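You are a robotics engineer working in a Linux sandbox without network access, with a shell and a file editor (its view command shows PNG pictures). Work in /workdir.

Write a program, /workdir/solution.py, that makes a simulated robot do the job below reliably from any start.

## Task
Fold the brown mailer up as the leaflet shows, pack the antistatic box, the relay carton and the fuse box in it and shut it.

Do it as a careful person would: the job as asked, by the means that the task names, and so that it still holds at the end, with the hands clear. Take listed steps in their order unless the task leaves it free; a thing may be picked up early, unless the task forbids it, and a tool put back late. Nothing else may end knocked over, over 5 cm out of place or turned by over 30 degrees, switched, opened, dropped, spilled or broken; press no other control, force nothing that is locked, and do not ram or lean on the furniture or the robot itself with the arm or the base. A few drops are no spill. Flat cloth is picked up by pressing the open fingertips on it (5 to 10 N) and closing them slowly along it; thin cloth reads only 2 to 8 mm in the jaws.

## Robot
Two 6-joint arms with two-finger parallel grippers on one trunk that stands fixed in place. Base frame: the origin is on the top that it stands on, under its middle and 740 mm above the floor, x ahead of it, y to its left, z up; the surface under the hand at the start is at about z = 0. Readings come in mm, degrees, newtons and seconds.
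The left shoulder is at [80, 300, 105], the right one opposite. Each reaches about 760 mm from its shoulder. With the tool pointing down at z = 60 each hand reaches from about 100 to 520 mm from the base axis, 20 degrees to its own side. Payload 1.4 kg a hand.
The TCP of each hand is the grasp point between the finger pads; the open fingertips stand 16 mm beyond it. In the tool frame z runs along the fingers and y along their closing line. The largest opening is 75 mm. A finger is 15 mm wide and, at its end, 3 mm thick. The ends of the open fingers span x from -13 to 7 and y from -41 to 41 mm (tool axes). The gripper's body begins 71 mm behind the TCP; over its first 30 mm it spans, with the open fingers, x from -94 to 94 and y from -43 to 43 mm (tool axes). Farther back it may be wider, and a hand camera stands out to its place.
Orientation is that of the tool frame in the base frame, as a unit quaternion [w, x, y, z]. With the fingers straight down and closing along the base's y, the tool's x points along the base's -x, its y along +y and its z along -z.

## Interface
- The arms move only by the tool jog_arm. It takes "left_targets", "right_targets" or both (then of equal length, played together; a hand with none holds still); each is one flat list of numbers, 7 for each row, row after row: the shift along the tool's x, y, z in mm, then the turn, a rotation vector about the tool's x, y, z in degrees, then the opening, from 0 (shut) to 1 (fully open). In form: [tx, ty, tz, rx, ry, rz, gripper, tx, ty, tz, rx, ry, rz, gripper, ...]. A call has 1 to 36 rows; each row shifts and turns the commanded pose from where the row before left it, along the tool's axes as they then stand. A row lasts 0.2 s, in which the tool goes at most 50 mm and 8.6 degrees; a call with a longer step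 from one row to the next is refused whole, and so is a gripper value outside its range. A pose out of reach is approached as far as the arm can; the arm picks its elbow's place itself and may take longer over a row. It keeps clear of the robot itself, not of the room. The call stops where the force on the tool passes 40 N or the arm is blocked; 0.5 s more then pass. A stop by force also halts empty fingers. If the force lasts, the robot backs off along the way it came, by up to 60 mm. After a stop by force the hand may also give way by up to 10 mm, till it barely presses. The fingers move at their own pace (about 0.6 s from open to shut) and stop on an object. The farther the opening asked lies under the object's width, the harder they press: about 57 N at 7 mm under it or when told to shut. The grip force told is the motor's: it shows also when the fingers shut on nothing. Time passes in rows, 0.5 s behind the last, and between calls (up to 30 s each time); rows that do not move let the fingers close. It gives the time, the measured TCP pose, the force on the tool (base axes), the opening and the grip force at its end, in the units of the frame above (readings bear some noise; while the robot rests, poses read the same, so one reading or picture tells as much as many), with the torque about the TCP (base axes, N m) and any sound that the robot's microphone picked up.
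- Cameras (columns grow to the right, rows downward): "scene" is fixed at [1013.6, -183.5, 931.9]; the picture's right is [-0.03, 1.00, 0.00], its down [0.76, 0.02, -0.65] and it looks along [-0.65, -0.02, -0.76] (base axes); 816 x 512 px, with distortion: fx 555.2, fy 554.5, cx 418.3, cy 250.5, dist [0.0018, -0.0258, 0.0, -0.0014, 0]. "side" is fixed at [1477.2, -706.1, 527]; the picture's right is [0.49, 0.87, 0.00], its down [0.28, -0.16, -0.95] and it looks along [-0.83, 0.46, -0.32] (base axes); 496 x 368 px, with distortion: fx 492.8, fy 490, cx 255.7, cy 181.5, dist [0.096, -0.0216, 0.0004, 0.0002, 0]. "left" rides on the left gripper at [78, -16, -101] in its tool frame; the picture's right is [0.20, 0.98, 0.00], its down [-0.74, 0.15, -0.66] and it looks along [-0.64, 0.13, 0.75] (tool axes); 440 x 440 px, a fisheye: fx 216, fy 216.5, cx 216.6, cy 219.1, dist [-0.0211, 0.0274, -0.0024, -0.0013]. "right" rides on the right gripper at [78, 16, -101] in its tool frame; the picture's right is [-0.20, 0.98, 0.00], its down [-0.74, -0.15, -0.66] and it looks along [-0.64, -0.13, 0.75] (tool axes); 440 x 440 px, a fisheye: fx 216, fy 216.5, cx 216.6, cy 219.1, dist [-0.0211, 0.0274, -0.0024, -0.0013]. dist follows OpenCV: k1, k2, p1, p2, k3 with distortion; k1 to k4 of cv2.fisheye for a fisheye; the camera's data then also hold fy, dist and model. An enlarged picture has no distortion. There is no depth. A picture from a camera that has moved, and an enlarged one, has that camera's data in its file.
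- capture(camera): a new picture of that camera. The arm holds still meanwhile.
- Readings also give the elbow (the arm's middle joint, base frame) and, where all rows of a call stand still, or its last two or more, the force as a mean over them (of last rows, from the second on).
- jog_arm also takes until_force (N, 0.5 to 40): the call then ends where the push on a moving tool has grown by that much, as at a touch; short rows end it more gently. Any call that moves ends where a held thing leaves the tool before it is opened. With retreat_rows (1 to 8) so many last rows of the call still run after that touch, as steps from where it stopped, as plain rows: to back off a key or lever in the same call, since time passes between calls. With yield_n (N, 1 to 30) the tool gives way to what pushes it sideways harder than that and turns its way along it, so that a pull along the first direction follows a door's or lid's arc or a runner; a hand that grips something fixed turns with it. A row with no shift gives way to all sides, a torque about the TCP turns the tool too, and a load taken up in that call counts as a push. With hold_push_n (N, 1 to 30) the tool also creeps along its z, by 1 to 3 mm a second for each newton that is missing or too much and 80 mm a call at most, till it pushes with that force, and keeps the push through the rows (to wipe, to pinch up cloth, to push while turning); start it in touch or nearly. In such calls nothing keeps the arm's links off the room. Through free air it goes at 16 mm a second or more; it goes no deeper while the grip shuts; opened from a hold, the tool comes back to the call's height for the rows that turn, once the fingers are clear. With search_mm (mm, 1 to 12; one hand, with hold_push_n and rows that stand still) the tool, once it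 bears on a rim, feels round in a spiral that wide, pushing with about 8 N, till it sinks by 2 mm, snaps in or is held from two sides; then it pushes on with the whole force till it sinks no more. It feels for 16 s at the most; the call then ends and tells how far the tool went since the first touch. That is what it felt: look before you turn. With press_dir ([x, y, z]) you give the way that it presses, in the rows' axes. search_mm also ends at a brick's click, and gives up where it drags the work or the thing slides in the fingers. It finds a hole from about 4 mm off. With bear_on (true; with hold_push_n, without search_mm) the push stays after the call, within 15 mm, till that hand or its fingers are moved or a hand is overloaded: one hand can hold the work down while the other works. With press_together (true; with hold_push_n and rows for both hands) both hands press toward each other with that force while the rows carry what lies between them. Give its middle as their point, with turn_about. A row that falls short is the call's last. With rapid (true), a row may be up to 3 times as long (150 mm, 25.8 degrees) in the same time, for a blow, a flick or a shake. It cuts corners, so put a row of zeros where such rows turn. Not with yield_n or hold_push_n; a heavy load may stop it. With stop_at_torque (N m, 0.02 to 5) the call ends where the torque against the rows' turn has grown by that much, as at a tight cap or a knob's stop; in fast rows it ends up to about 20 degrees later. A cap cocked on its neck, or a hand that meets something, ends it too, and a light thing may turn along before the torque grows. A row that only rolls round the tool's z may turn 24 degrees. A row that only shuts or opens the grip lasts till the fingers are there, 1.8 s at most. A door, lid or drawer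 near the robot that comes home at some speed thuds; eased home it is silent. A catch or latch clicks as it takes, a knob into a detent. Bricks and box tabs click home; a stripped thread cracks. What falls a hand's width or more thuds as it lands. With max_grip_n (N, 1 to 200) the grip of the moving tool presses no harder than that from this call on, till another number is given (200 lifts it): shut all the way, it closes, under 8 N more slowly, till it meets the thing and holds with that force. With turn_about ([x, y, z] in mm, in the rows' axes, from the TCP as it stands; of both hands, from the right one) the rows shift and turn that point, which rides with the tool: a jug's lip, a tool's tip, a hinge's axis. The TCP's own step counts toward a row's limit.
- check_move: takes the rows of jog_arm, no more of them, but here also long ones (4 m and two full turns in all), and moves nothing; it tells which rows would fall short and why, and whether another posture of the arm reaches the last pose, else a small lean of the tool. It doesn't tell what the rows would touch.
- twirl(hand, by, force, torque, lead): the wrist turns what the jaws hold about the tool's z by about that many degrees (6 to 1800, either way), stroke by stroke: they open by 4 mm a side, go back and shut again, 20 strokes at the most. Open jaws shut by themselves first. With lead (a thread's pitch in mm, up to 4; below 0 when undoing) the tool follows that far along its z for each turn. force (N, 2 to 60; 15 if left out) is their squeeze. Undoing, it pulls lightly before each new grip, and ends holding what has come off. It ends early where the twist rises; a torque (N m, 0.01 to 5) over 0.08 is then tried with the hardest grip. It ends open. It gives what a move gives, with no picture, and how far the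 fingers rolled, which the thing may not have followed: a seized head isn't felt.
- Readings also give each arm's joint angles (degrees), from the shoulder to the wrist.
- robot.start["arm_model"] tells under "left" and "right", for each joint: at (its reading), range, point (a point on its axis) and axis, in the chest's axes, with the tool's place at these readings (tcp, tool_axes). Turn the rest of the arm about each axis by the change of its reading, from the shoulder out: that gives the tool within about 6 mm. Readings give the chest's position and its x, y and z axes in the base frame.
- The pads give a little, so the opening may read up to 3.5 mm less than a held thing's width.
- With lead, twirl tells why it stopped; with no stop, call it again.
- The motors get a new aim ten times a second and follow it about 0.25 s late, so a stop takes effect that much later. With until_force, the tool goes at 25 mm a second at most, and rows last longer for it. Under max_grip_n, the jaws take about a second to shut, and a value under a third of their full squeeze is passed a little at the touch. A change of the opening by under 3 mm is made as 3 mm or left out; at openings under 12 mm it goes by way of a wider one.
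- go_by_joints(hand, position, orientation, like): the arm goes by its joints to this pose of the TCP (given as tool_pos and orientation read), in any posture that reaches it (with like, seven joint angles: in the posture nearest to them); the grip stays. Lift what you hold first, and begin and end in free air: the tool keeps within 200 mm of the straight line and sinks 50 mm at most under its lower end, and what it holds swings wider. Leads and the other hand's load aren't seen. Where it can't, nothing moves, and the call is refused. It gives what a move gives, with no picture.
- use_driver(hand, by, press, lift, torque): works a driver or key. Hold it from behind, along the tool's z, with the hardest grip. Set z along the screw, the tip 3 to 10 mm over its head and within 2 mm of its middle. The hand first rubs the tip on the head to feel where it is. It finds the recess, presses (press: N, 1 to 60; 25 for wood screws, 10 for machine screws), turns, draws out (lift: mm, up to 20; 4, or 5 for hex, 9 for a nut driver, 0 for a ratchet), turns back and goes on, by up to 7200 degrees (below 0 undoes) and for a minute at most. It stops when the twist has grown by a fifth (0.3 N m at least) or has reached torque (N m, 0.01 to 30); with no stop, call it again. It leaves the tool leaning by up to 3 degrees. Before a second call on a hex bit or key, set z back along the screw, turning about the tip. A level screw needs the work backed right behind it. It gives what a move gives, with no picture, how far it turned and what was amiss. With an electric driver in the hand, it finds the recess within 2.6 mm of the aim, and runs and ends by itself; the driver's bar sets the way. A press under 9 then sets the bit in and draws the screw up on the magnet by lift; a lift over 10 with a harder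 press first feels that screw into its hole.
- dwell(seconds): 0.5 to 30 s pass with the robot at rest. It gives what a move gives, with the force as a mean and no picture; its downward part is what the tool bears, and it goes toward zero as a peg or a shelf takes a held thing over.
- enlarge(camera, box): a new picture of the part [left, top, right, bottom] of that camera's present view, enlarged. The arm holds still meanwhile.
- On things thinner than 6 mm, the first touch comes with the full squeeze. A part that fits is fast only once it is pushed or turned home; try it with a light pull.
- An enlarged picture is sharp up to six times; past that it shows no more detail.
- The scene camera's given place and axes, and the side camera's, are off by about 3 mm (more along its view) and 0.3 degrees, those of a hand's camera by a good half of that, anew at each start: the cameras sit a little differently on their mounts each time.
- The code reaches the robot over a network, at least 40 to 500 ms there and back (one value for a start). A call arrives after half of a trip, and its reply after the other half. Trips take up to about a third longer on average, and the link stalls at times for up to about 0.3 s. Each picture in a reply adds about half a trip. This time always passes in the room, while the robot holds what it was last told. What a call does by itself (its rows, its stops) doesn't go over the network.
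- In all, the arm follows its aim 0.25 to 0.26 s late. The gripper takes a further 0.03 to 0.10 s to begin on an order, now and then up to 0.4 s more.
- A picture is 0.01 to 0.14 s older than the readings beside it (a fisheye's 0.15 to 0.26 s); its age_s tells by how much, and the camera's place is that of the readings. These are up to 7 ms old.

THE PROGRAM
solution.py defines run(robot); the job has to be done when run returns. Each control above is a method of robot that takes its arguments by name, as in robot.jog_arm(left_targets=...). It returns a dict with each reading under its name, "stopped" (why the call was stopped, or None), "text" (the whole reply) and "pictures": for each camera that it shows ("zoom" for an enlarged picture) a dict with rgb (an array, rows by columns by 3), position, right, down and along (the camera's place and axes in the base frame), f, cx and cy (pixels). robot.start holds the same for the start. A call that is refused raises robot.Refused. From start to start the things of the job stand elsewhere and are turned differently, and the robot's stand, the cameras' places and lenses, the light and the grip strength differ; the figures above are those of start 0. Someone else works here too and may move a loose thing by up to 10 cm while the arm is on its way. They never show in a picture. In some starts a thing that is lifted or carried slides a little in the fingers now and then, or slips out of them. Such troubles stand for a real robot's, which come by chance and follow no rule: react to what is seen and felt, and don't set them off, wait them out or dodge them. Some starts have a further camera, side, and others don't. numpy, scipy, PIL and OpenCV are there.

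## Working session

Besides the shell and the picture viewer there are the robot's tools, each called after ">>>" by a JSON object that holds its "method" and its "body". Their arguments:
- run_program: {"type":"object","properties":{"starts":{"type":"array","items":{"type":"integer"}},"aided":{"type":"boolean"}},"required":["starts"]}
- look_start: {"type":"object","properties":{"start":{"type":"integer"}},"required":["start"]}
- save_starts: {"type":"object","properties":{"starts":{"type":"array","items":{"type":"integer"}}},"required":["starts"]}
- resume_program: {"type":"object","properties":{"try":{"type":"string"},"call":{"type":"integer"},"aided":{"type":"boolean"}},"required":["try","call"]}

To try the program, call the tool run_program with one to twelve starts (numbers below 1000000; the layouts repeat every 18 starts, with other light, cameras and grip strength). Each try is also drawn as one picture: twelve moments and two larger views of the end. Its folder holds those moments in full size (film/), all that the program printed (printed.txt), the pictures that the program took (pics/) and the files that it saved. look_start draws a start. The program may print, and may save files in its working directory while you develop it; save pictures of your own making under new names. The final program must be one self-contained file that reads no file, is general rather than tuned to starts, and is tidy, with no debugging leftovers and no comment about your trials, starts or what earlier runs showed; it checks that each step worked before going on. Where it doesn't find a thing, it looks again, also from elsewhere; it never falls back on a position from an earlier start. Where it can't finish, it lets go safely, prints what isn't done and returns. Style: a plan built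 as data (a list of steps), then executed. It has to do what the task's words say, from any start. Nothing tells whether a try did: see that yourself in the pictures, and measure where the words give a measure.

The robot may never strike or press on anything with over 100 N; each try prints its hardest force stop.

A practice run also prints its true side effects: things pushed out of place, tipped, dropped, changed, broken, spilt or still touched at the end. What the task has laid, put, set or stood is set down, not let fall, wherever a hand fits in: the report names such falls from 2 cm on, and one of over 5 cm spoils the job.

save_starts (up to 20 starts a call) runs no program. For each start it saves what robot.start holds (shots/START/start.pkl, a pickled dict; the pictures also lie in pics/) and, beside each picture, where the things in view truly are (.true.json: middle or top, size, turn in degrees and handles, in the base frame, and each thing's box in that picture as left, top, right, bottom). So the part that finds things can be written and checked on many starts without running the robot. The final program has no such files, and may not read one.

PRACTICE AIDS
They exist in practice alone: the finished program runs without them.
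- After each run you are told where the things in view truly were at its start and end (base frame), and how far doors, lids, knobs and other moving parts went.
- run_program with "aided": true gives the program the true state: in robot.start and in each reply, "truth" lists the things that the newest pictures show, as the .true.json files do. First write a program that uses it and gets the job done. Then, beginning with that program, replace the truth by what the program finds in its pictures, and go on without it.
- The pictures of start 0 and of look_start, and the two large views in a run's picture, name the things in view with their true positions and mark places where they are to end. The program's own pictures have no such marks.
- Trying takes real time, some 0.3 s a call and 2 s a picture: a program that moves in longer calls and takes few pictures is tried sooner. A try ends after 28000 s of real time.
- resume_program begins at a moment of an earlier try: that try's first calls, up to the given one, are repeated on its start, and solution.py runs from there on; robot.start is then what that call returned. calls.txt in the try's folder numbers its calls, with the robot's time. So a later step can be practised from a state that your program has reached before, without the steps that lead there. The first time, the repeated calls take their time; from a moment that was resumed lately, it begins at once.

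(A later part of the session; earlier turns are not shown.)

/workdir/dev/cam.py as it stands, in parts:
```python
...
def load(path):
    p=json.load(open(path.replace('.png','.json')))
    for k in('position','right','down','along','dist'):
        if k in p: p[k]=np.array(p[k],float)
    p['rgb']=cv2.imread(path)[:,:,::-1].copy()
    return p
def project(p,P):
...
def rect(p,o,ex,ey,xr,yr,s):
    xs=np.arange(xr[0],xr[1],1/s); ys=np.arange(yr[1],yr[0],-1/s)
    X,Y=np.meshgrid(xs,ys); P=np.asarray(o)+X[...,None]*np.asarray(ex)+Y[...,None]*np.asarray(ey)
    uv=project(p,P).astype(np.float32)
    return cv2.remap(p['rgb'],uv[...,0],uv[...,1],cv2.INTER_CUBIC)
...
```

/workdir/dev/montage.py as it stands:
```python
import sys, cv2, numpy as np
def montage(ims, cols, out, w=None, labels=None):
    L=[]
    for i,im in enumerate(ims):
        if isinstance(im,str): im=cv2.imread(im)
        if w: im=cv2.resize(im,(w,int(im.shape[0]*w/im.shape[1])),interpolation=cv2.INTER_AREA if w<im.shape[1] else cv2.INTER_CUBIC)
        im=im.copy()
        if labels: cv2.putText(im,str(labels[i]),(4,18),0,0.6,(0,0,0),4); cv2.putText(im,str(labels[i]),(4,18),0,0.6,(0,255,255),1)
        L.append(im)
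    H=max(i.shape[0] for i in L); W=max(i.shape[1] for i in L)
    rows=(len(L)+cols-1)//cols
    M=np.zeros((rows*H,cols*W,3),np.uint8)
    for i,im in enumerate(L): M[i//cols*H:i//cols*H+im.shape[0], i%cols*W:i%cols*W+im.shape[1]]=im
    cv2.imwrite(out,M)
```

```bash
cd /workdir; grep -v '^   left' runs/003_start0/printed.txt | head -62 | cut -c1-700; ls runs/003_start0/pics; python3 -c "
import sys,glob; sys.path.insert(0,'dev')
from montage import *
f=sorted(glob.glob('runs/003_start0/pics/*zoom*.png')); f.append(sorted(glob.glob('runs/003_start0/pics/*right*.png'))[-1])
montage(f,2,'out/m1.png',w=816)
"; python3 -c "import mujoco" ; python3 -c "import matplotlib; print(matplotlib.__version__)"; python3 -c "import numba"
```

```text
still t 1.0 None []
   right [398.1, -296.4, 119.6] [-0.017, 0.0, 1.0, 0.004] [0.0, 0.4, -1.1] 75.1 [0.4, 26.7, 0.0, 73.2, 82.1, 89.6, 0.3]
t: 1.0
left_tool_pos: [397.5, 295.9, 112.7]
left_orientation: [-0.009, 0.0, 1.0, -0.004]
left_wrist_force: [-0.3, 0.9, -0.4]
left_mean force: [0.23, -0.02, 0.01]
left_torque: [0.03, -0.04, 0.02]
left_opening: 75.1
left_finger_force: 0.0
left_joint angles: [0.5, 25.5, 0.0, 76.3, 79.2, 89.6, 0.4]
left_elbow: [193.9, 299.0, 343.1]
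right_tool_pos: [398.1, -296.4, 119.6]
right_orientation: [-0.017, 0.0, 1.0, 0.004]
right_wrist_force: [0.0, 0.4, -1.1]
right_mean force: [-0.29, 0.07, 0.09]
right_torque: [-0.01, 0.03, 0.01]
right_opening: 75.1
right_finger_force: 0.0
right_joint angles: [0.4, 26.7, 0.0, 73.2, 82.1, 89.6, 0.3]
right_elbow: [199.1, -298.9, 340.9]
right joints allow a turn about the tool's z of: [120.0, -120.0]
chest position: [-0.1, 0.1, 105.1]
chest axes: [[1.0, 0.0, 0.0], [0.0, 1.0, 0.0], [0.0, 0.0, 1.0]]
dict_keys(['stopped', 'text', 't', 'left_tool_pos', 'left_orientation', 'left_wrist_force', 'left_mean force', 'left_torque', 'left_opening', 'left_finger_force', 'left_joint angles', 'left_elbow', 'right_tool_pos', 'right_orientation', 'right_wrist_force', 'right_mean force', 'right_torque', 'right_opening', 'right_finger_force', 'right_joint angles', 'right_elbow', "right joints allow a turn about the tool's z of", 'chest position', 'chest axes', 'pictures'])
0.8190574645996094
still t 2.0 None []
   right [398.1, -296.4, 119.6] [-0.017, 0.0, 1.0, 0.004] [0.6, -0.2, 0.9] 75.1 [0.4, 26.7, 0.0, 73.2, 82.1, 89.6, 0.3]
still t 3.0 None []
   right [398.1, -296.5, 119.6] [-0.017, 0.0, 1.0, 0.004] [0.5, 0.7, 0.6] 75.1 [0.4, 26.7, 0.0, 73.2, 82.1, 89.6, 0.3]
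up50 t 4.0 None []
   right [398.6, -296.3, 144.9] [-0.013, -0.001, 1.0, 0.004] [-2.3, 0.7, -1.0] 75.1 [0.4, 27.1, 0.0, 66.6, 87.7, 89.6, 0.3]
still t 5.0 None []
   right [398.7, -296.3, 145.0] [-0.012, -0.001, 1.0, 0.003] [-1.3, 0.5, -1.1] 75.1 [0.4, 27.1, 0.0, 66.6, 87.7, 89.6, 0.3]
down50 t 6.1 None []
   right [397.1, -295.7, 91.5] [-0.019, -0.001, 1.0, 0.003] [-0.3, 0.4, 0.8] 75.1 [0.5, 26.7, 0.0, 79.6, 75.9, 89.6, 0.4]
up50 t 7.1 None []
   right [397.7, -297.0, 143.6] [-0.013, 0.0, 1.0, 0.003] [-2.5, 0.0, -2.4] 75.1 [0.3, 26.9, 0.0, 67.3, 87.3, 89.6, 0.3]
down50 t 8.1 None []
   right [396.8, -297.0, 91.3] [-0.018, 0.0, 1.0, 0.004] [3.6, -0.4, 1.1] 75.1 [0.3, 26.5, 0.0, 79.8, 75.8, 89.6, 0.3]
y2 t 8.9 None []
   right [396.5, -295.3, 90.8] [-0.018, -0.001, 1.0, 0.004] [4.6, -0.4, 0.5] 75.1 [0.6, 26.4, 0.0, 80.1, 75.6, 89.6, 0.4]
y2 t 9.7 None []
   right [395.9, -293.8, 91.1] [-0.02, -0.001, 1.0, 0.004] [-1.3, 0.5, -1.3] 75.1 [0.8, 26.5, 0.0, 80.1, 75.8, 89.6, 0.7]
y2 t 10.5 None []
   right [396.1, -291.9, 91.1] [-0.019, -0.001, 1.0, 0.004] [0.0, -0.5, 0.1] 75.1 [1.1, 26.4, 0.0, 80.1, 75.7, 89.6, 1.0]
y2 t 11.3 None []
   right [396.1, -289.6, 91.2] [-0.019, -0.001, 1.0, 0.004] [0.2, 0.3, -0.1] 75.1 [1.4, 26.4, 0.0, 80.1, 75.7, 89.6, 1.3]
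y2 t 12.1 None []
   right [396.0, -287.6, 90.9] [-0.019, -0.001, 1.0, 0.004] [-0.2, 0.9, -0.1] 75.1 [1.7, 26.4, 0.0, 80.1, 75.7, 89.6, 1.6]
up2 t 12.9 None []
   right [396.6, -287.6, 92.5] [-0.018, -0.001, 1.0, 0.003] [-1.6, -0.2, -0.7] 75.1 [1.7, 26.4, 0.0, 79.7, 75.9, 89.6, 1.6]
up2 t 13.7 None []
   right [396.5, -287.5, 94.2] [-0.018, -0.001, 1.0, 0.003] [-0.4, -0.3, -0.8] 75.1 [1.7, 26.4, 0.0, 79.3, 76.3, 89.6, 1.6]
up2 t 14.5 None []
   right [396.9, -287.4, 95.9] [-0.018, -0.001, 1.0, 0.003] [0.2, 0.2, 0.1] 75.1 [1.7, 26.4, 0.0, 78.9, 76.7, 89.6, 1.6]
up2 t 15.3 None []
   right [396.9, -287.5, 97.7] [-0.018, -0.001, 1.0, 0.003] [0.2, -0.3, -1.4] 75.1 [1.7, 26.4, 0.0, 78.5, 77.2, 89.6, 1.6]
up2 t 16.1 None []
   right [396.7, -287.4, 99.5] [-0.018, -0.001, 1.0, 0.003] [-1.1, 0.2, -0.8] 75.1 [1.7, 26.4, 0.0, 78.1, 77.6, 89.6, 1.6]
18.892547607421875
000_left.json
000_left.png
000_right.json
000_right.png
000_scene.json
000_scene.png
000_side.json
000_side.png
024_scene.json
024_scene.png
025_side.json
025_side.png
026_left.json
026_left.png
027_right.json
027_right.png
028_zoom.json
028_zoom.png
029_zoom.json
029_zoom.png
030_zoom.json
030_zoom.pngTraceback (most recent call last):
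  File "<string>", line 1, in <module>
    import matplotlib; print(matplotlib.__version__)
    ^^^^^^^^^^^^^^^^^
ModuleNotFoundError: No module named 'matplotlib'
Traceback (most recent call last):
  File "<string>", line 1, in <module>
    import numba
ModuleNotFoundError: No module named 'numba'
```

View /workdir/out/m1.png

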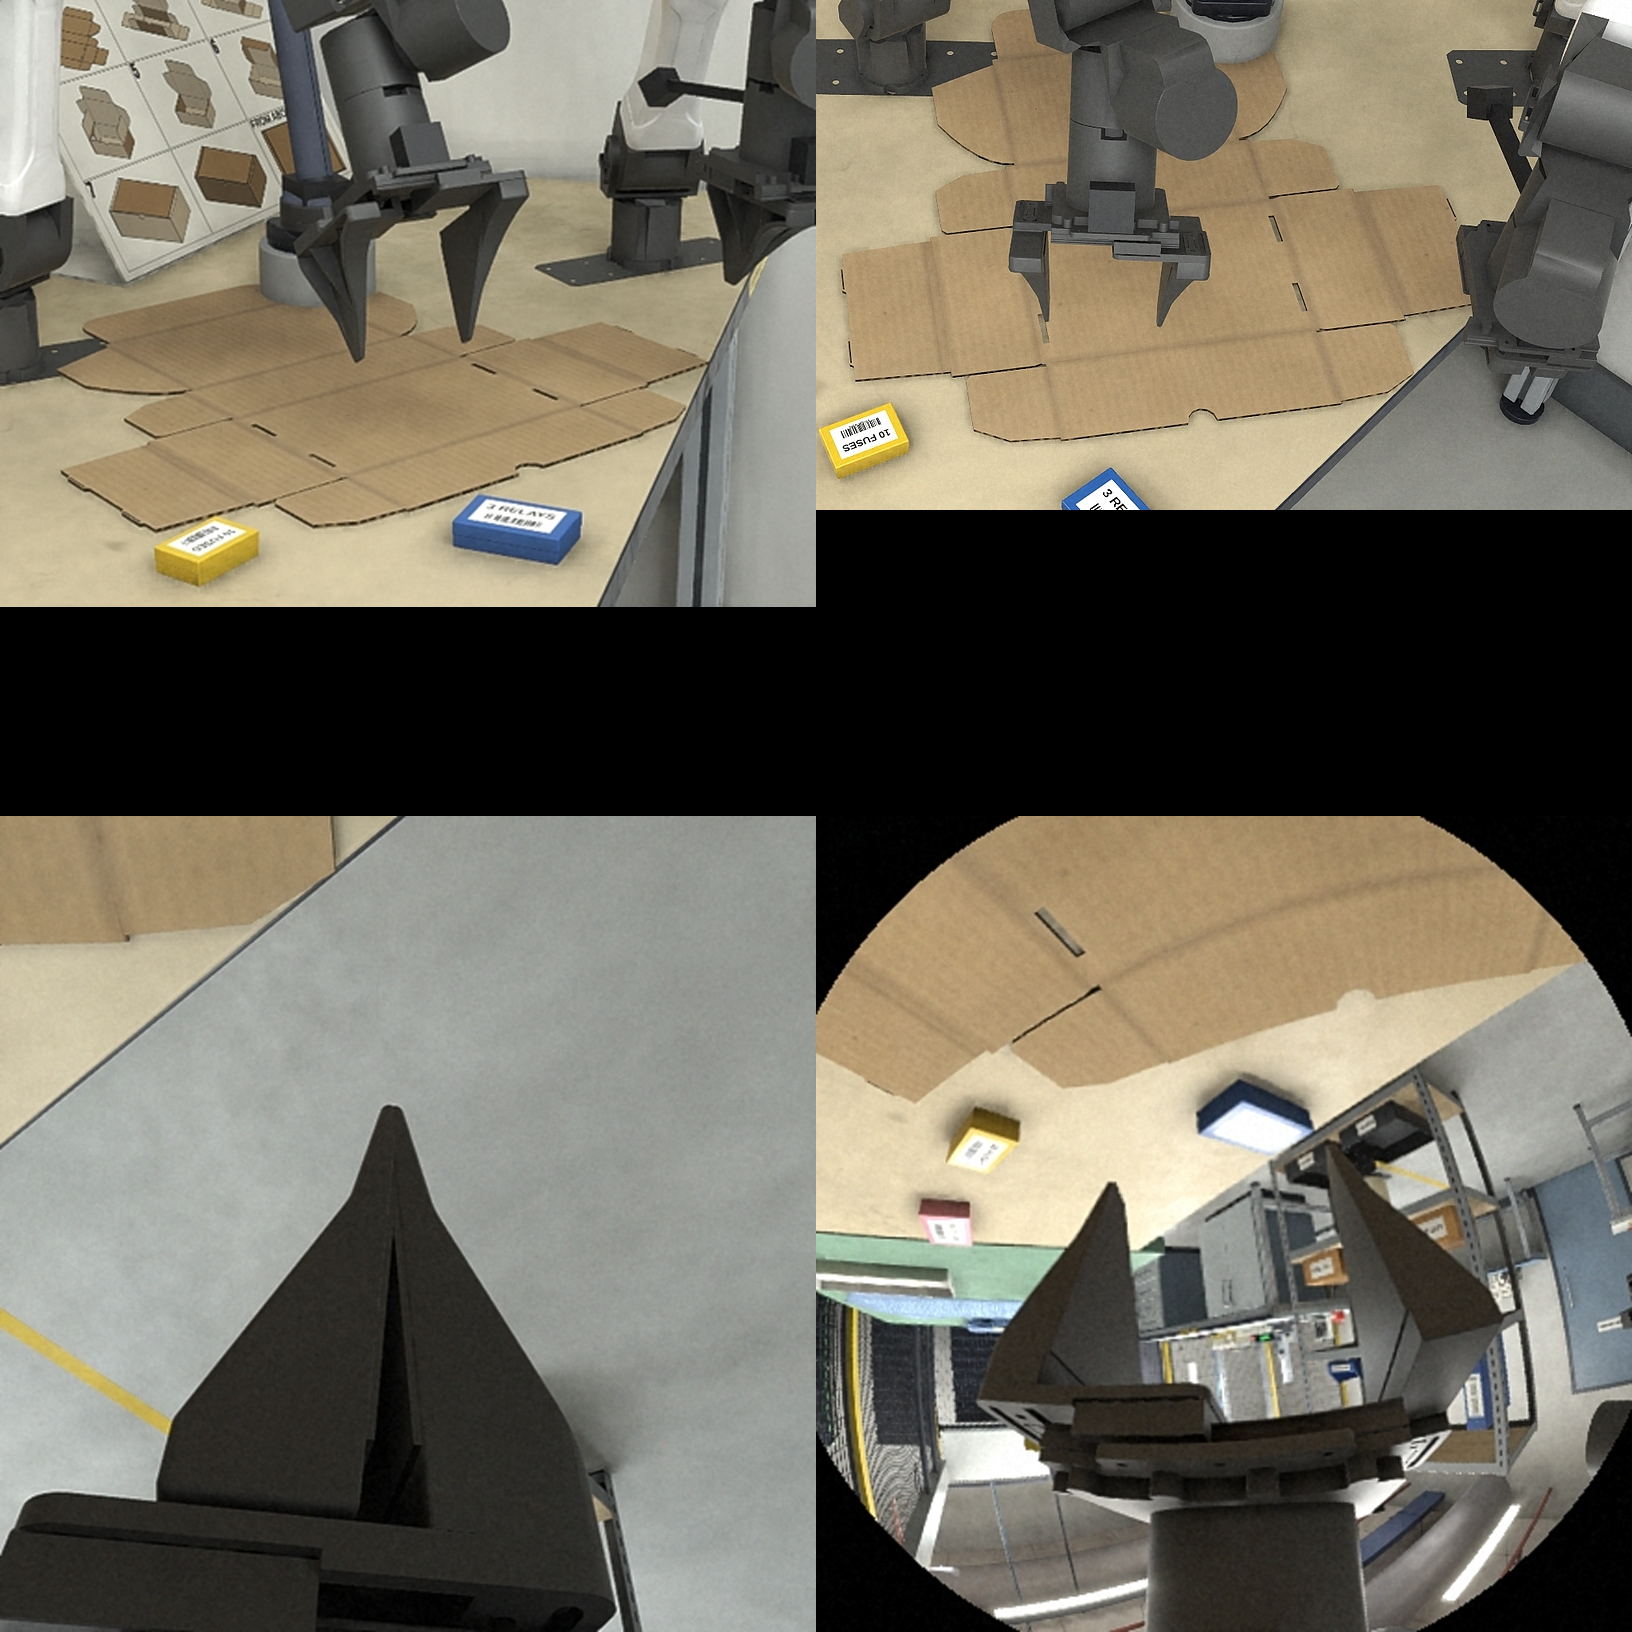

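```bash
cd /workdir; python3 -c "import mujoco; print(mujoco.__version__)"; cat > dev/kin.py <<'E'
import numpy as np
from scipy.spatial.transform import Rotation as Ro
def rot(v): return Ro.from_rotvec(np.radians(v)).as_matrix()
def rotvec(R): return np.degrees(Ro.from_matrix(R).as_rotvec())
def pose(p=(0,0,0),R=None):
    T=np.eye(4); T[:3,3]=p
    if R is not None: T[:3,:3]=R
    return T
def inv(T): return pose(-T[:3,:3].T@T[:3,3],T[:3,:3].T)
def read_pose(r,h):
    w,x,y,z=r[h+'_orientation']; return pose(r[h+'_tool_pos'],Ro.from_quat([x,y,z,w]).as_matrix())
def axrot(a,t):
    K=np.array([[0,-a[2],a[1]],[a[2],0,-a[0]],[-a[1],a[0],0]]); return np.eye(3)+np.sin(t)*K+(1-np.cos(t))*K@K
J=[0,1,3,4,5,6]
class Chain:
    def __init__(s,m,chest=(0,0,105)):
        s.at=np.array(m['at'])[J]; s.rng=np.array(m['range'])[J]
        s.pt=np.array(m['point'])[J]+chest; s.ax=np.array(m['axis'])[J]; s.ax/=np.linalg.norm(s.ax,axis=1)[:,None]
        u,_,v=np.linalg.svd(np.array(m['tool_axes']).T)
        s.T0=pose(np.array(m['tcp'])+chest,u@v)
    def fk(s,q,full=False):
        R=np.eye(3); t=np.zeros(3); P=[];A=[]
        for i in range(6):
            P.append(R@s.pt[i]+t); A.append(R@s.ax[i])
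            Q=axrot(s.ax[i],np.radians(q[i]-s.at[i])); t=t+R@(s.pt[i]-Q@s.pt[i]); R=R@Q
        T=pose(t,R)@s.T0
        return (T,np.array(P),np.array(A)) if full else T
    def ik(s,T,q=None,n=40):
        q=np.array(s.at if q is None else q,float)
        for _ in range(n):
            F,P,A=s.fk(q,True); e=np.r_[T[:3,3]-F[:3,3],200*np.radians(rotvec(T[:3,:3]@F[:3,:3].T))]
            if np.abs(e).max()<0.02: break
            Jm=np.vstack([np.cross(A,F[:3,3]-P).T,200*A.T])
            d=np.degrees(np.linalg.solve(Jm.T@Jm+25*np.eye(6),Jm.T@e)); d*=min(1,25/np.abs(d).max()); q=q+d
        return q,np.abs(e).max()
    def margin(s,q): return np.minimum(q-s.rng[:,0],s.rng[:,1]-q)
E
python3 - <<'E'
import sys,pickle,re; sys.path.insert(0,'dev')
from kin import *
S=[pickle.load(open(f'shots/{i}/start.pkl','rb')) for i in range(18)]
C={h:Chain(S[0]['arm_model'][h]) for h in('left','right')}
for s in S[:6]:
    for h in C:
        q=np.array(s[h+'_joint angles'])[J]; T=read_pose(s,h); F=C[h].fk(q)
        print(h,T[:3,3],np.round(F[:3,3]-T[:3,3],1),np.round(rotvec(F[:3,:3]@T[:3,:3].T),2),np.round(rotvec(T[:3,:3]@np.diag([-1,1,-1])),1))
print(C['right'].fk(np.array([30.4, 7.5, 0.0, 103.3, 42.3, 104.2, 27.0])[J])[:3,3],[397.3, -126.6, 103.9])
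print(C['left'].fk(np.array([22.9, 33.5, 0.0, 63.7, 83.0, 89.1, 22.7])[J])[:3,3],[397.7, 136.1, 114.0])
# reach with pitch
c=C['right']
for pitch in(-30,-15,0,15,30,45,60):
  print('pitch(out)',pitch)
  for z in(10,70,130,200,260):
    ok=[]
    for rr in range(100,760,20):
        T=pose([60+rr,-300,z],rot([0,-pitch,0])@np.diag([-1.,1,-1])); q,e=c.ik(T)
        if e<0.5 and c.margin(q).min()>0: ok.append(rr)
    print('   z',z,(ok[0],ok[-1]) if ok else None,end='')
  print()
E
```

```text
3.10.0
left [397.5 296.1 112.7] [ 0.1  0.  -0.2] [ 0.06 -0.03  0.  ] [-0.5  1.   0. ]
right [ 398.1 -296.6  119.6] [-0.2 -0.3 -0.4] [-0.07  0.06 -0.01] [0.5 1.9 0. ]
left [396.9 296.2 126.9] [0.2 0.2 0.1] [0.05 0.05 0.  ] [-0.3  1.1  0. ]
right [ 397.1 -296.7  125.5] [ 0.3 -0.4 -0.1] [-0.06 -0.06  0.  ] [ 0.3  2.1 -0.1]
left [397.4 296.2 126.9] [ 0.5 -0.   0.2] [-0.05 -0.05  0.02] [-0.3  1.1 -0.1]
right [ 399.2 -296.2  119.8] [-0.   0.1 -0.1] [-0.07  0.02  0.01] [ 0.5  0.7 -0.1]
left [398.7 296.3 125.4] [ 0.2 -0.2 -0.1] [ 0.06 -0.    0.  ] [-0.5  0.8  0. ]
right [ 396.3 -296.4  126.8] [ 0.2 -0.1 -0.1] [-0.06  0.06 -0.01] [0.3 1.9 0. ]
left [397.3 296.7 112. ] [-0.1 -0.3 -0.4] [ 0.05  0.05 -0.11] [-0.3  1.1  0.1]
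right [ 398.8 -296.7  118.9] [-0.1  0.2 -0.3] [-0.06  0.09  0.1 ] [ 0.3  1.7 -0.1]
left [398.  296.5 112.2] [-0.4 -0.1  0.3] [ 0.05 -0.03  0.  ] [-0.3  1.   0. ]
right [ 398.8 -295.9  118.9] [-0.1  0.  -0.3] [ 0.03 -0.03 -0.01] [0.5 1.8 0. ]
[ 397.27018673 -126.98587636  103.90055594] [397.3, -126.6, 103.9]
[397.76945494 135.98499677 114.1541438 ] [397.7, 136.1, 114.0]
pitch(out) -30
   z 10 (100, 300)   z 70 (100, 220)   z 130 None   z 200 None   z 260 None
pitch(out) -15
   z 10 (100, 380)   z 70 (100, 320)   z 130 (140, 200)   z 200 None   z 260 None
pitch(out) 0
   z 10 (100, 460)   z 70 (100, 420)   z 130 (100, 360)   z 200 None   z 260 None
pitch(out) 15
   z 10 (100, 520)   z 70 (100, 500)   z 130 (100, 460)   z 200 (140, 400)   z 260 None
pitch(out) 30
   z 10 (100, 600)   z 70 (100, 580)   z 130 (100, 540)   z 200 (100, 500)   z 260 (140, 440)
pitch(out) 45
   z 10 (140, 660)   z 70 (100, 640)   z 130 (100, 620)   z 200 (100, 580)   z 260 (100, 520)
pitch(out) 60
   z 10 (280, 700)   z 70 (180, 700)   z 130 (140, 680)   z 200 (100, 640)   z 260 (100, 600)
```

```bash
cd /workdir; cat > dev/rig.py <<'E'
import numpy as np, json, pickle
from kin import *
from scipy.spatial.transform import Rotation as Ro
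H=('left','right')
DOWN=np.diag([-1.,1,-1])
BASE={'left':np.array([60,300.]),'right':np.array([60,-300.])}
def tool(p,az=0,pitch=0,roll=0):
    "fingers lean by pitch toward azimuth az; roll about the tool's z"
    return pose(p,rot([0,0,az])@rot([0,-pitch,0])@DOWN@rot([0,0,roll]))
def radial(h,p): 
    d=np.asarray(p)[:2]-BASE[h]; return np.degrees(np.arctan2(d[1],d[0]))
def blend(A,B,s): return pose(A[:3,3]+s*(B[:3,3]-A[:3,3]),A[:3,:3]@rot(s*rotvec(A[:3,:3].T@B[:3,:3])))
class Rig:
    def __init__(s,robot):
        s.robot=robot; s.r=robot.start
        if 't' not in s.r: s.r=robot.dwell(seconds=0.5)
        m=pickle.load(open('/workdir/shots/0/start.pkl','rb'))['arm_model']
        s.chain={h:Chain(m[h]) for h in H}
        s.aim={h:s.pose(h) for h in H}; s.grip={h:(1 if s.r[h+'_opening']>70 else 0 if s.r[h+'_opening']<5 else s.r[h+'_opening']/75) for h in H}
        s.log=[]
    def pose(s,h): return read_pose(s.r,h)
    def q(s,h): return np.array(s.r[h+'_joint angles'])[J]
    def force(s,h): return np.array(s.r.get(h+'_mean force',s.r[h+'_wrist_force']))
    def sync(s,*hs):
        for h in hs or H: s.aim[h]=s.pose(h)
    def go(s,left=None,right=None,v=150,w=40,still=0,**kw):
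        ways={h:(x if isinstance(x,list) else [x]) for h,x in(('left',left),('right',right)) if x is not None}
        n=max(len(x) for x in ways.values()); rows={h:[] for h in ways}; cur={h:s.aim[h] for h in ways}
        for i in range(n):
            tg={}
            for h,x in ways.items():
                e=x[min(i,len(x)-1)]
                if isinstance(e,tuple): tg[h]=cur[h] if e[0] is None else e[0]; s.grip[h]=e[1]
                else: tg[h]=e
            k=max(1,*[int(np.ceil(max(np.linalg.norm(tg[h][:3,3]-cur[h][:3,3])/(v*.2),np.linalg.norm(rotvec(cur[h][:3,:3].T@tg[h][:3,:3]))/(w*.2))-1e-6)) for h in ways])
            for h in ways:
                prev=cur[h]
                for j in range(1,k+1):
                    T=blend(cur[h],tg[h],j/k); D=inv(prev)@T; prev=T
                    rows[h].append([*D[:3,3],*rotvec(D[:3,:3]),s.grip[h]])
                cur[h]=tg[h]
        for h in ways: rows[h]+=[[0,0,0,0,0,0,s.grip[h]]]*still
        N=len(next(iter(rows.values())))
        for a in range(0,N,36):
            s.r=s.robot.jog_arm(**{h+'_targets':[float(x) for r in rows[h][a:a+36] for x in r] for h in ways},**kw)
            if s.r['stopped']:
                print('  STOP',s.r['stopped']); s.sync(*ways); return s.r['stopped']
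        for h in ways: s.aim[h]=cur[h]
    def free(s,left=None,right=None,tol=1.5,**kw):
        st=s.go(left,right,**kw); hs=[h for h,x in(('left',left),('right',right)) if x is not None]
        if st: return st
        tg={h:s.aim[h] for h in hs}
        for _ in range(2):
            bad={h:tg[h] for h in hs if np.linalg.norm(s.pose(h)[:3,3]-tg[h][:3,3])>tol}
            if not bad: break
            s.sync(*bad); s.go(**bad)
    def show(s,tag,*hs):
        for h in hs or H:
            T=s.pose(h); print(f"{tag} t={s.r['t']} {h} p={np.round(T[:3,3],1)} err={np.round(T[:3,3]-s.aim[h][:3,3],1)} rerr={np.round(rotvec(T[:3,:3]@s.aim[h][:3,:3].T),1)} F={np.round(s.force(h),1)} open={s.r[h+'_opening']}", s.r.get('sound',''))
    def snap(s,cam,tag=''):
        r=s.robot.capture(camera=cam); p=r['pictures'][cam]; s.keep(r,p,cam,tag); return r
    def zoom(s,cam,P,rad,tag=''):
        from cam import project
        c=s.cams[cam]; u=project(c,P); d=np.linalg.norm(np.asarray(P)-c['position']); k=rad/d*c['f']; hh,ww=c['rgb'].shape[:2]
        box=[max(0,u[0]-k*ww/hh),max(0,u[1]-k),min(ww,u[0]+k*ww/hh),min(hh,u[1]+k)]
        r=s.robot.enlarge(camera=cam,box=[int(b) for b in box]); s.keep(r,r['pictures']['zoom'],cam,tag); return r
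    def keep(s,r,p,cam,tag):
        s.log.append(dict(cam=cam,tag=tag,pic=p,read={k:v for k,v in s.r.items() if k not in('pictures',)},truth=r.get('truth')))
    def save(s): pickle.dump(s.log,open('log.pkl','wb'))
def angles(r):
    t=r.get('truth') or []
    if isinstance(t,dict): t=t['things']
    short=lambda n:''.join(w[0] for w in n.split()[2:]).upper()
    return ' '.join(f"{short(x['name'])}={x['now']:.0f}" for x in t if 'now' in x and abs(x['now'])>0.5)+' '+' '.join(f"box={x['centre']} {x['yaw']} tilt {x['tilt']}" for x in t if x['name']=='brown mailer')
E
cat > solution.py <<'E'
import sys; sys.path.insert(0,'/workdir/dev')
from rig import *
def run(robot):
    g=Rig(robot); g.cams=robot.start['pictures']
    c=np.array([294,-70,0.])
    park={'left':tool([250,420,150],30,15),'right':tool([250,-480,150],-40,15)}
    g.free(**park)
    for P in([294,-70,0],[150,-200,0],[130,0,0],[330,-230,0],[300,100,0],[400,-50,0]): g.zoom('scene',P,250 if P[0]==294 else 100,'blank')
    for h in H:
        for (x,y,z,pitch,roll) in[(294,-70,110,0,0),(294,-70,170,20,0),(250,0,90,0,70),(250,0,90,0,-70),(330,-30,100,25,90),(330,-30,100,25,-90),(220,-40,60,-10,30),(380,0,60,20,-30),(300,60,110,45,80),(300,-120,110,45,-80),(300,0,30,10,0)]:
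            T=tool([x,y,z],radial(h,(x,y)),pitch,roll); q,e=g.chain[h].ik(T,g.q(h))
            if e>1 or g.chain[h].margin(q).min()<2: print('skip',h,x,y,z,pitch,roll); continue
            g.go(**{h:T}); g.show('cal',h); g.sync(h); g.snap(h,'cal'); 
        g.go(**{h:[tool([300,0,130],radial(h,(300,0)),10),park[h]]})
    g.save()
E
```

```text
(no output)
```

>>> {"method": "run_program", "body": {"starts": [0], "aided": true}}

```text
start 0: the program ran to its end; ended at 91 s after 51 calls; force stops 0; side effects: none; picture: runs/004_start0/film.png
truly, at the start (base frame, mm): brown mailer middle [294.0, -70.0, 2.0], turned 100.0 degrees; antistatic box middle [561.0, -452.0, 9.0], turned -44.0 degrees; brown mailer inside top [290.0, -71.0, 3.0], turned 100.0 degrees; relay carton middle [516.0, -112.0, 9.0], turned 39.0 degrees; fuse box middle [452.0, -293.0, 9.0], turned -65.0 degrees; brown mailer left inner wall middle [331.0, -283.0, 2.0], turned to 0.0 degrees (shut 90.0, open 0.0); brown mailer left wall top middle [325.0, -247.0, 2.0], turned to 0.0 degrees (shut 90.0, open 0.0); brown mailer left front ear middle [415.0, -186.0, 2.0], turned to -0.0 degrees (shut 90.0, open 0.0); brown mailer left outer wall middle [318.0, -210.0, 2.0], turned to 0.0 degrees (shut 90.0, open 0.0); brown mailer left back ear middle [219.0, -220.0, 2.0], turned to 0.0 degrees (shut 90.0, open 0.0); brown mailer right inner wall middle [257.0, 144.0, 2.0], turned to 0.0 degrees (shut 90.0, open 0.0); brown mailer right front ear middle [368.0, 80.0, 2.0], turned to -0.0 degrees (shut 90.0, open 0.0); brown mailer right wall top middle [263.0, 107.0, 2.0], turned to 0.0 degrees (shut 90.0, open 0.0); brown mailer front wall middle [393.0, -53.0,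 2.0], turned to 0.0 degrees (shut 90.0, open 0.0); brown mailer right outer wall middle [269.0, 71.0, 2.0], turned to 0.0 degrees (shut 90.0, open 0.0); brown mailer left lid wing middle [117.0, -225.0, 2.0], turned to 0.0 degrees (shut 90.0, open 0.0)
truly, at the end (base frame, mm): brown mailer middle [294.0, -70.0, 2.0], turned 100.0 degrees; antistatic box middle [561.0, -452.0, 9.0], turned -44.0 degrees; brown mailer inside top [290.0, -71.0, 3.0], turned 100.0 degrees; relay carton middle [516.0, -112.0, 9.0], turned 39.0 degrees; fuse box middle [452.0, -293.0, 9.0], turned -65.0 degrees; brown mailer left inner wall middle [331.0, -283.0, 2.0], turned to 0.0 degrees (shut 90.0, open 0.0); brown mailer left wall top middle [325.0, -247.0, 2.0], turned to 0.0 degrees (shut 90.0, open 0.0); brown mailer left back ear middle [219.0, -220.0, 2.0], turned to 0.0 degrees (shut 90.0, open 0.0); brown mailer right inner wall middle [257.0, 144.0, 2.0], turned to 0.0 degrees (shut 90.0, open 0.0); brown mailer left outer wall middle [318.0, -210.0, 2.0], turned to 0.0 degrees (shut 90.0, open 0.0); brown mailer left lid wing middle [117.0, -225.0, 2.0], turned to 0.0 degrees (shut 90.0, open 0.0); brown mailer right wall top middle [263.0, 107.0, 2.0], turned to 0.0 degrees (shut 90.0, open 0.0); brown mailer left front ear middle [415.0, -186.0, 2.0], turned to -0.0 degrees (shut 90.0, open 0.0); brown mailer right outer wall middle [269.0, 71.0, 2.0], turned to 0.0 degrees (shut 90.0, open 0.0); brown mailer right front ear middle [368.0, 80.0, 2.0], turned to -0.0 degrees (shut 90.0, open 0.0); brown mailer right back ear middle [173.0, 46.0, 2.0], turned to 0.0 degrees (shut 90.0, open 0.0)
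truly, parts that move: brown mailer left inner wall turns from 90 (shut) to 0 (open) degrees: 0 at the start, 0 to 0 on the way, 0 at the end; brown mailer left wall top turns from 90 (shut) to 0 (open) degrees: 0 at the start, 0 to 0 on the way, 0 at the end; brown mailer left front ear turns from 90 (shut) to 0 (open) degrees: -0 at the start, -0 to -0 on the way, -0 at the end; brown mailer left outer wall turns from 90 (shut) to 0 (open) degrees: 0 at the start, 0 to 0 on the way, 0 at the end; brown mailer left back ear turns from 90 (shut) to 0 (open) degrees: 0 at the start, 0 to 0 on the way, 0 at the end; brown mailer right inner wall turns from 90 (shut) to 0 (open) degrees: 0 at the start, 0 to 0 on the way, 0 at the end; brown mailer right front ear turns from 90 (shut) to 0 (open) degrees: -0 at the start, -0 to -0 on the way, -0 at the end; brown mailer right wall top turns from 90 (shut) to 0 (open) degrees: 0 at the start, 0 to 0 on the way, 0 at the end
skip left 294 -70 110 0 0
cal t=7.2 left p=[296.1 -68.9 170.2] err=[2.1 1.1 0.2] rerr=[-0.  -0.3  0.6] F=[-1.   1.9 -1. ] open=75.1 
cal t=10.0 left p=[2.479e+02 1.000e-01 8.770e+01] err=[-2.1  0.1 -2.3] rerr=[ 0.3  0.5 -0. ] F=[ 0.3 -0.3  0.6] open=75.1 
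cal t=14.4 left p=[249.3  -1.1  90.2] err=[-0.7 -1.1  0.2] rerr=[ 0.  -0.1 -0.9] F=[ 2.6 -3.2  1.1] open=75.1 
cal t=19.1 left p=[330.6 -29.2  99.3] err=[ 0.6  0.8 -0.7] rerr=[0.2 0.2 0.7] F=[-0.2  0.5 -1.3] open=75.1 
cal t=24.4 left p=[331.  -29.   98.6] err=[ 1.   1.  -1.4] rerr=[ 0.  -0.  -0.5] F=[ 1.8 -2.1  1. ] open=75.1 
cal t=28.7 left p=[220.9 -41.8  63.6] err=[ 0.9 -1.8  3.6] rerr=[-0.8 -0.2  0.7] F=[-2.5  5.5 -1.6] open=75.1 
cal t=31.7 left p=[379.1  -0.4  57.9] err=[-0.9 -0.4 -2.1] rerr=[ 0.5  0.3 -0.6] F=[ 4.7 -4.9  0.9] open=75.1 
cal t=35.4 left p=[302.1  61.  110.5] err=[2.1 1.  0.5] rerr=[-0.1 -0.3  0.6] F=[ 1.2 -0.2 -0.3] open=75.1 
cal t=39.9 left p=[ 298.6 -119.4  113.8] err=[-1.4  0.6  3.8] rerr=[ 0.  -0.3 -0.6] F=[0.5 0.8 0.1] open=75.1 
cal t=42.7 left p=[298.5  -3.1  29.2] err=[-1.5 -3.1 -0.8] rerr=[-0.6  0.2  0.4] F=[ 2.6 -2.9  0.6] open=75.1 
cal t=50.7 right p=[293.3 -70.4 110. ] err=[-0.7 -0.4  0. ] rerr=[ 0.3 -0.  -0.3] F=[-4.8 -4.8 -2.3] open=75.1 
cal t=52.0 right p=[294.4 -69.  168.8] err=[ 0.4  1.  -1.2] rerr=[-0.6  0.6  0.1] F=[-2.4 -3.6 -2.9] open=75.1 
cal t=54.5 right p=[251.9  -0.5  92.1] err=[ 1.9 -0.5  2.1] rerr=[ 0.3 -0.7  0.4] F=[2.8 1.6 0.1] open=75.1 
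cal t=58.9 right p=[249.9  -0.8  86.7] err=[-0.1 -0.8 -3.3] rerr=[-0.4  0.5 -0.8] F=[-1.5 -3.6 -2.7] open=75.1 
cal t=64.2 right p=[328.3 -28.  100.5] err=[-1.7  2.   0.5] rerr=[0.3 0.1 0.7] F=[-3.  -2.4 -0.9] open=75.1 
cal t=69.5 right p=[330.8 -30.8 101.8] err=[ 0.8 -0.8  1.8] rerr=[-0.2 -0.3 -0.3] F=[2.8 3.5 1.4] open=75.1 
cal t=73.4 right p=[220.  -39.5  60.8] err=[0.  0.5 0.8] rerr=[ 0.1 -0.5  0.5] F=[-2.9 -3.6  0.4] open=75.1 
cal t=75.7 right p=[379.4  -1.2  62.2] err=[-0.6 -1.2  2.2] rerr=[ 0.   0.1 -0.6] F=[ 3.2  4.3 -0.6] open=75.1 
cal t=79.0 right p=[301.1  59.8 105. ] err=[ 1.1 -0.2 -5. ] rerr=[-0.2  0.6  0.4] F=[1.2 1.4 0.6] open=75.1 
cal t=83.5 right p=[ 298.9 -119.4  111.3] err=[-1.1  0.6  1.3] rerr=[ 0.4 -0.3 -0.3] F=[1.  2.7 2.4] open=75.1 
cal t=86.2 right p=[300.   -1.5  29.7] err=[ 0.  -1.5 -0.3] rerr=[-0.2 -0.4  0.4] F=[-2.4 -3.5 -0.9] open=75.1
```

```bash
cd /workdir; python3 - <<'E'
import sys,pickle; sys.path.insert(0,'dev')
from cam import *; from montage import *
L=pickle.load(open('runs/004_start0/log.pkl','rb'))
ims=[]
a=np.radians(99.9)
for l in L:
    if l['tag']=='cal':
        p=l['pic']; im=p['rgb'][:,:,::-1].copy()
        R=np.array([[np.cos(a),-np.sin(a),0],[np.sin(a),np.cos(a),0],[0,0,1]])
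        for A,B in[((-108,-66.6),(108,-66.6)),((-108,66.6),(108,66.6)),((108,-66.6),(108,66.6)),((-108,-66.6),(-108,66.6)),((-105,-134),(105,-134)),((248,-60),(248,60)),((-248,-60),(-248,60))]:
            P=np.c_[np.linspace(A,B,20),np.full(20,3.)]@R.T+[294,-70,0]
            for u in project(p,P): cv2.circle(im,tuple(int(x) for x in np.clip(u,-999,999)),1,(0,0,255),-1)
        ims.append(im)
montage(ims[::2][:10],5,'out/m1.png',w=360)
E
```

```text
(no output)
```

View /workdir/out/m1.png

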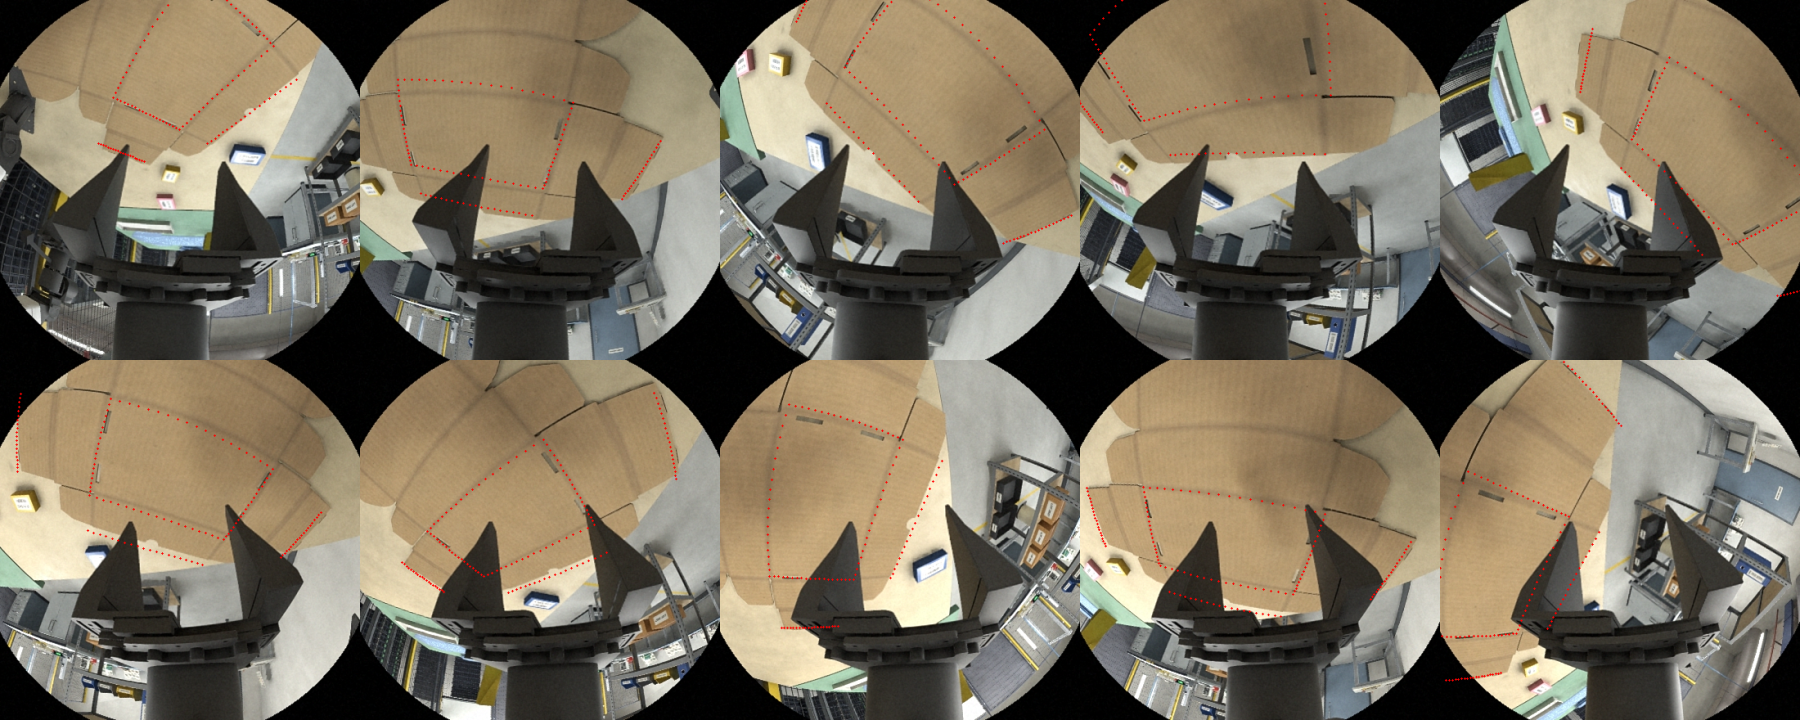

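```bash
cd /workdir; cat > dev/flat.py <<'E'
import numpy as np, cv2
from cam import project
from kin import *
from scipy.ndimage import map_coordinates, gaussian_filter1d
def arc(c,r,a0,a1,n): t=np.radians(np.linspace(a0,a1,n)); return list(np.c_[c[0]+r*np.cos(t),c[1]+r*np.sin(t)])
HALF=np.array([*arc((0,-134),11,90,0,4),(105,-134),(105,-132.5),(142,-130),(165.5,-117),(165.5,-73),(163,-69.5),(176.3,-68),(176.3,-63.6),(248,-60),(248,-46.5),(250,-45),(250,-25),(248,-23),(248,23),(250,25),(250,45),(248,46.5),(248,60),(176.3,63.6),(176.3,68),(163,69.5),(165.5,73),(165.5,117),(142,130),(105,132.5),(105,134.6),(100,136),(112,140),(124,148),(140,165),(156,190),(156,236),(99,257),(97,263.8),(94,263.8),*arc((72,303.5),22,0,90,5)])
OUT=np.vstack([HALF,HALF[::-1]*[-1,1]])
def samples(poly,step,closed=True,minlen=8):
    P=[];N=[]
    for a,b in zip(poly,np.roll(poly,-1,0) if closed else poly[1:]):
        L=np.linalg.norm(b-a)
        if L<minlen: continue
        t=(b-a)/L; n=max(1,int((L-3)/step))
        for s in (np.arange(n)+.5)/n: P.append(a+(1.5+s*(L-3))*t); N.append([t[1],-t[0]])
    return np.array(P),np.array(N)
def feat(rgb):
    x=np.log(cv2.GaussianBlur(rgb.astype(np.float32),(0,0),0.7)+6)
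    return x
def camT(p): return pose(p['position'],np.c_[p['right'],p['down'],p['along']])
def withT(p,T): return dict(p,position=T[:3,3],right=T[:3,0],down=T[:3,1],along=T[:3,2])
def match(p,F,M,reach,step=6):
    "silhouette points of the flat blank at pose M, matched in picture p; returns model pts, image pts, normals, weights"
    P,N=samples(OUT,step); C=(inv(M)@np.r_[p['position'],1])[:3]
    z=np.where(((C[:2]-P)*N).sum(1)>0,0,3.)
    X=np.c_[P,z]; W=X@M[:3,:3].T+M[:3,3]; Tn=np.c_[-N[:,1],N[:,0],0*z]@M[:3,:3].T; Nn=np.c_[N,0*z]@M[:3,:3].T
    u=project(p,W); t=project(p,W+Tn)-u; t/=np.linalg.norm(t,axis=1)[:,None]; n=np.c_[t[:,1],-t[:,0]]; n*=np.sign(((project(p,W+Nn)-u)*n).sum(1))[:,None]
    s=np.arange(-reach-4,reach+4.01,0.5); Q=u[:,None]+s[None,:,None]*n[:,None]
    prof=0
    for k in(-2,0,2): prof=prof+np.stack([map_coordinates(F[...,c],[Q[...,1]+k*t[:,1:],Q[...,0]+k*t[:,:1]],order=1,mode='nearest') for c in range(3)],-1)/3
    red=prof[...,0]-prof[...,1]; lum=prof.mean(-1)
    g=-gaussian_filter1d(red,2,axis=1,order=1)*2*3+0.5*np.clip(gaussian_filter1d(lum,2,axis=1,order=1)*2,-0.05,0.2)
    inner=np.roll(red,6,1); inl=np.roll(lum,8,1); outl=np.roll(lum,-6,1)
    g=g*(inner>np.percentile(red,75)-0.06)*(outl>np.median(lum)-0.5)
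    g=g[:,8:-8]; ss=s[8:-8]; i=g.argmax(1); best=g.max(1)
    ii=np.clip(i,1,len(ss)-2); r=np.arange(len(i)); a,b,c=g[r,ii-1],g[r,ii],g[r,ii+1]
    off=ss[ii]+0.25*np.clip((a-c)/(a-2*b+c-1e-9),-2,2)
    hh,ww=F.shape[:2]; ok=(best>0.025)&(i==ii)&(u[:,0]>5)&(u[:,0]<ww-5)&(u[:,1]>5)&(u[:,1]<hh-5)&((W-p['position'])@p['along']>20)
    return X[ok],(u+off[:,None]*n)[ok],n[ok]
def fitcam(p,M,reaches=(24,16,10,5,3,3),sig=(15,4)):
    from scipy.optimize import least_squares
    F=feat(p['rgb']); T0=camT(p); x=np.zeros(6)
    mk=lambda x:withT(p,T0@pose(x[:3],rot(x[3:])))
    for R in reaches:
        X,U,n=match(mk(x),F,M,R); W=X@M[:3,:3].T+M[:3,3]
        f=lambda x:np.r_[((project(mk(x),W)-U)*n).sum(1),x[:3]/sig[0],x[3:]/sig[1]]
        o=least_squares(f,x,loss='cauchy',f_scale=max(0.5,R/8)); x=o.x
    return mk(x),f(x)[:-6],(X,U,n)
E
python3 - <<'E'
import sys,pickle; sys.path.insert(0,'dev')
from flat import *; from cam import *; from montage import *
L=pickle.load(open('runs/004_start0/log.pkl','rb'))
M=pose([293.7,-70.2,0],rot([0,0,99.9]))
p=L[0]['pic']; q,res,(X,U,n)=fitcam(p,M,sig=(4,.3)); print(q['position']-p['position'],np.median(abs(res)),len(res))
xr=(-270,270); yr=(-150,340); acc=0; w=0
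for l in L[1:6]+L[:1]:
    z=withT(l['pic'],camT(q)); im=rect(z,[293.7,-70.2,3],M[:3,0],M[:3,1],xr,yr,2.5).astype(float); m=cv2.erode((im.sum(2)>0).astype(np.uint8),np.ones((7,7)))*(1 if l is not L[0] else 0.01)
    acc=acc+im*m[...,None]; w=w+m
im=np.uint8(acc/(w[...,None]+1e-6))[:,:,::-1].copy()
for a in OUT: cv2.circle(im,(int(round((a[0]-xr[0])*2.5)),int(round((yr[1]-a[1])*2.5))),2,(0,0,255),-1)
cv2.imwrite('out/m1.png',im)
E
```

```text
[ 0.70224751 10.09078127 -1.39590607] 0.34216557238346706 223
```

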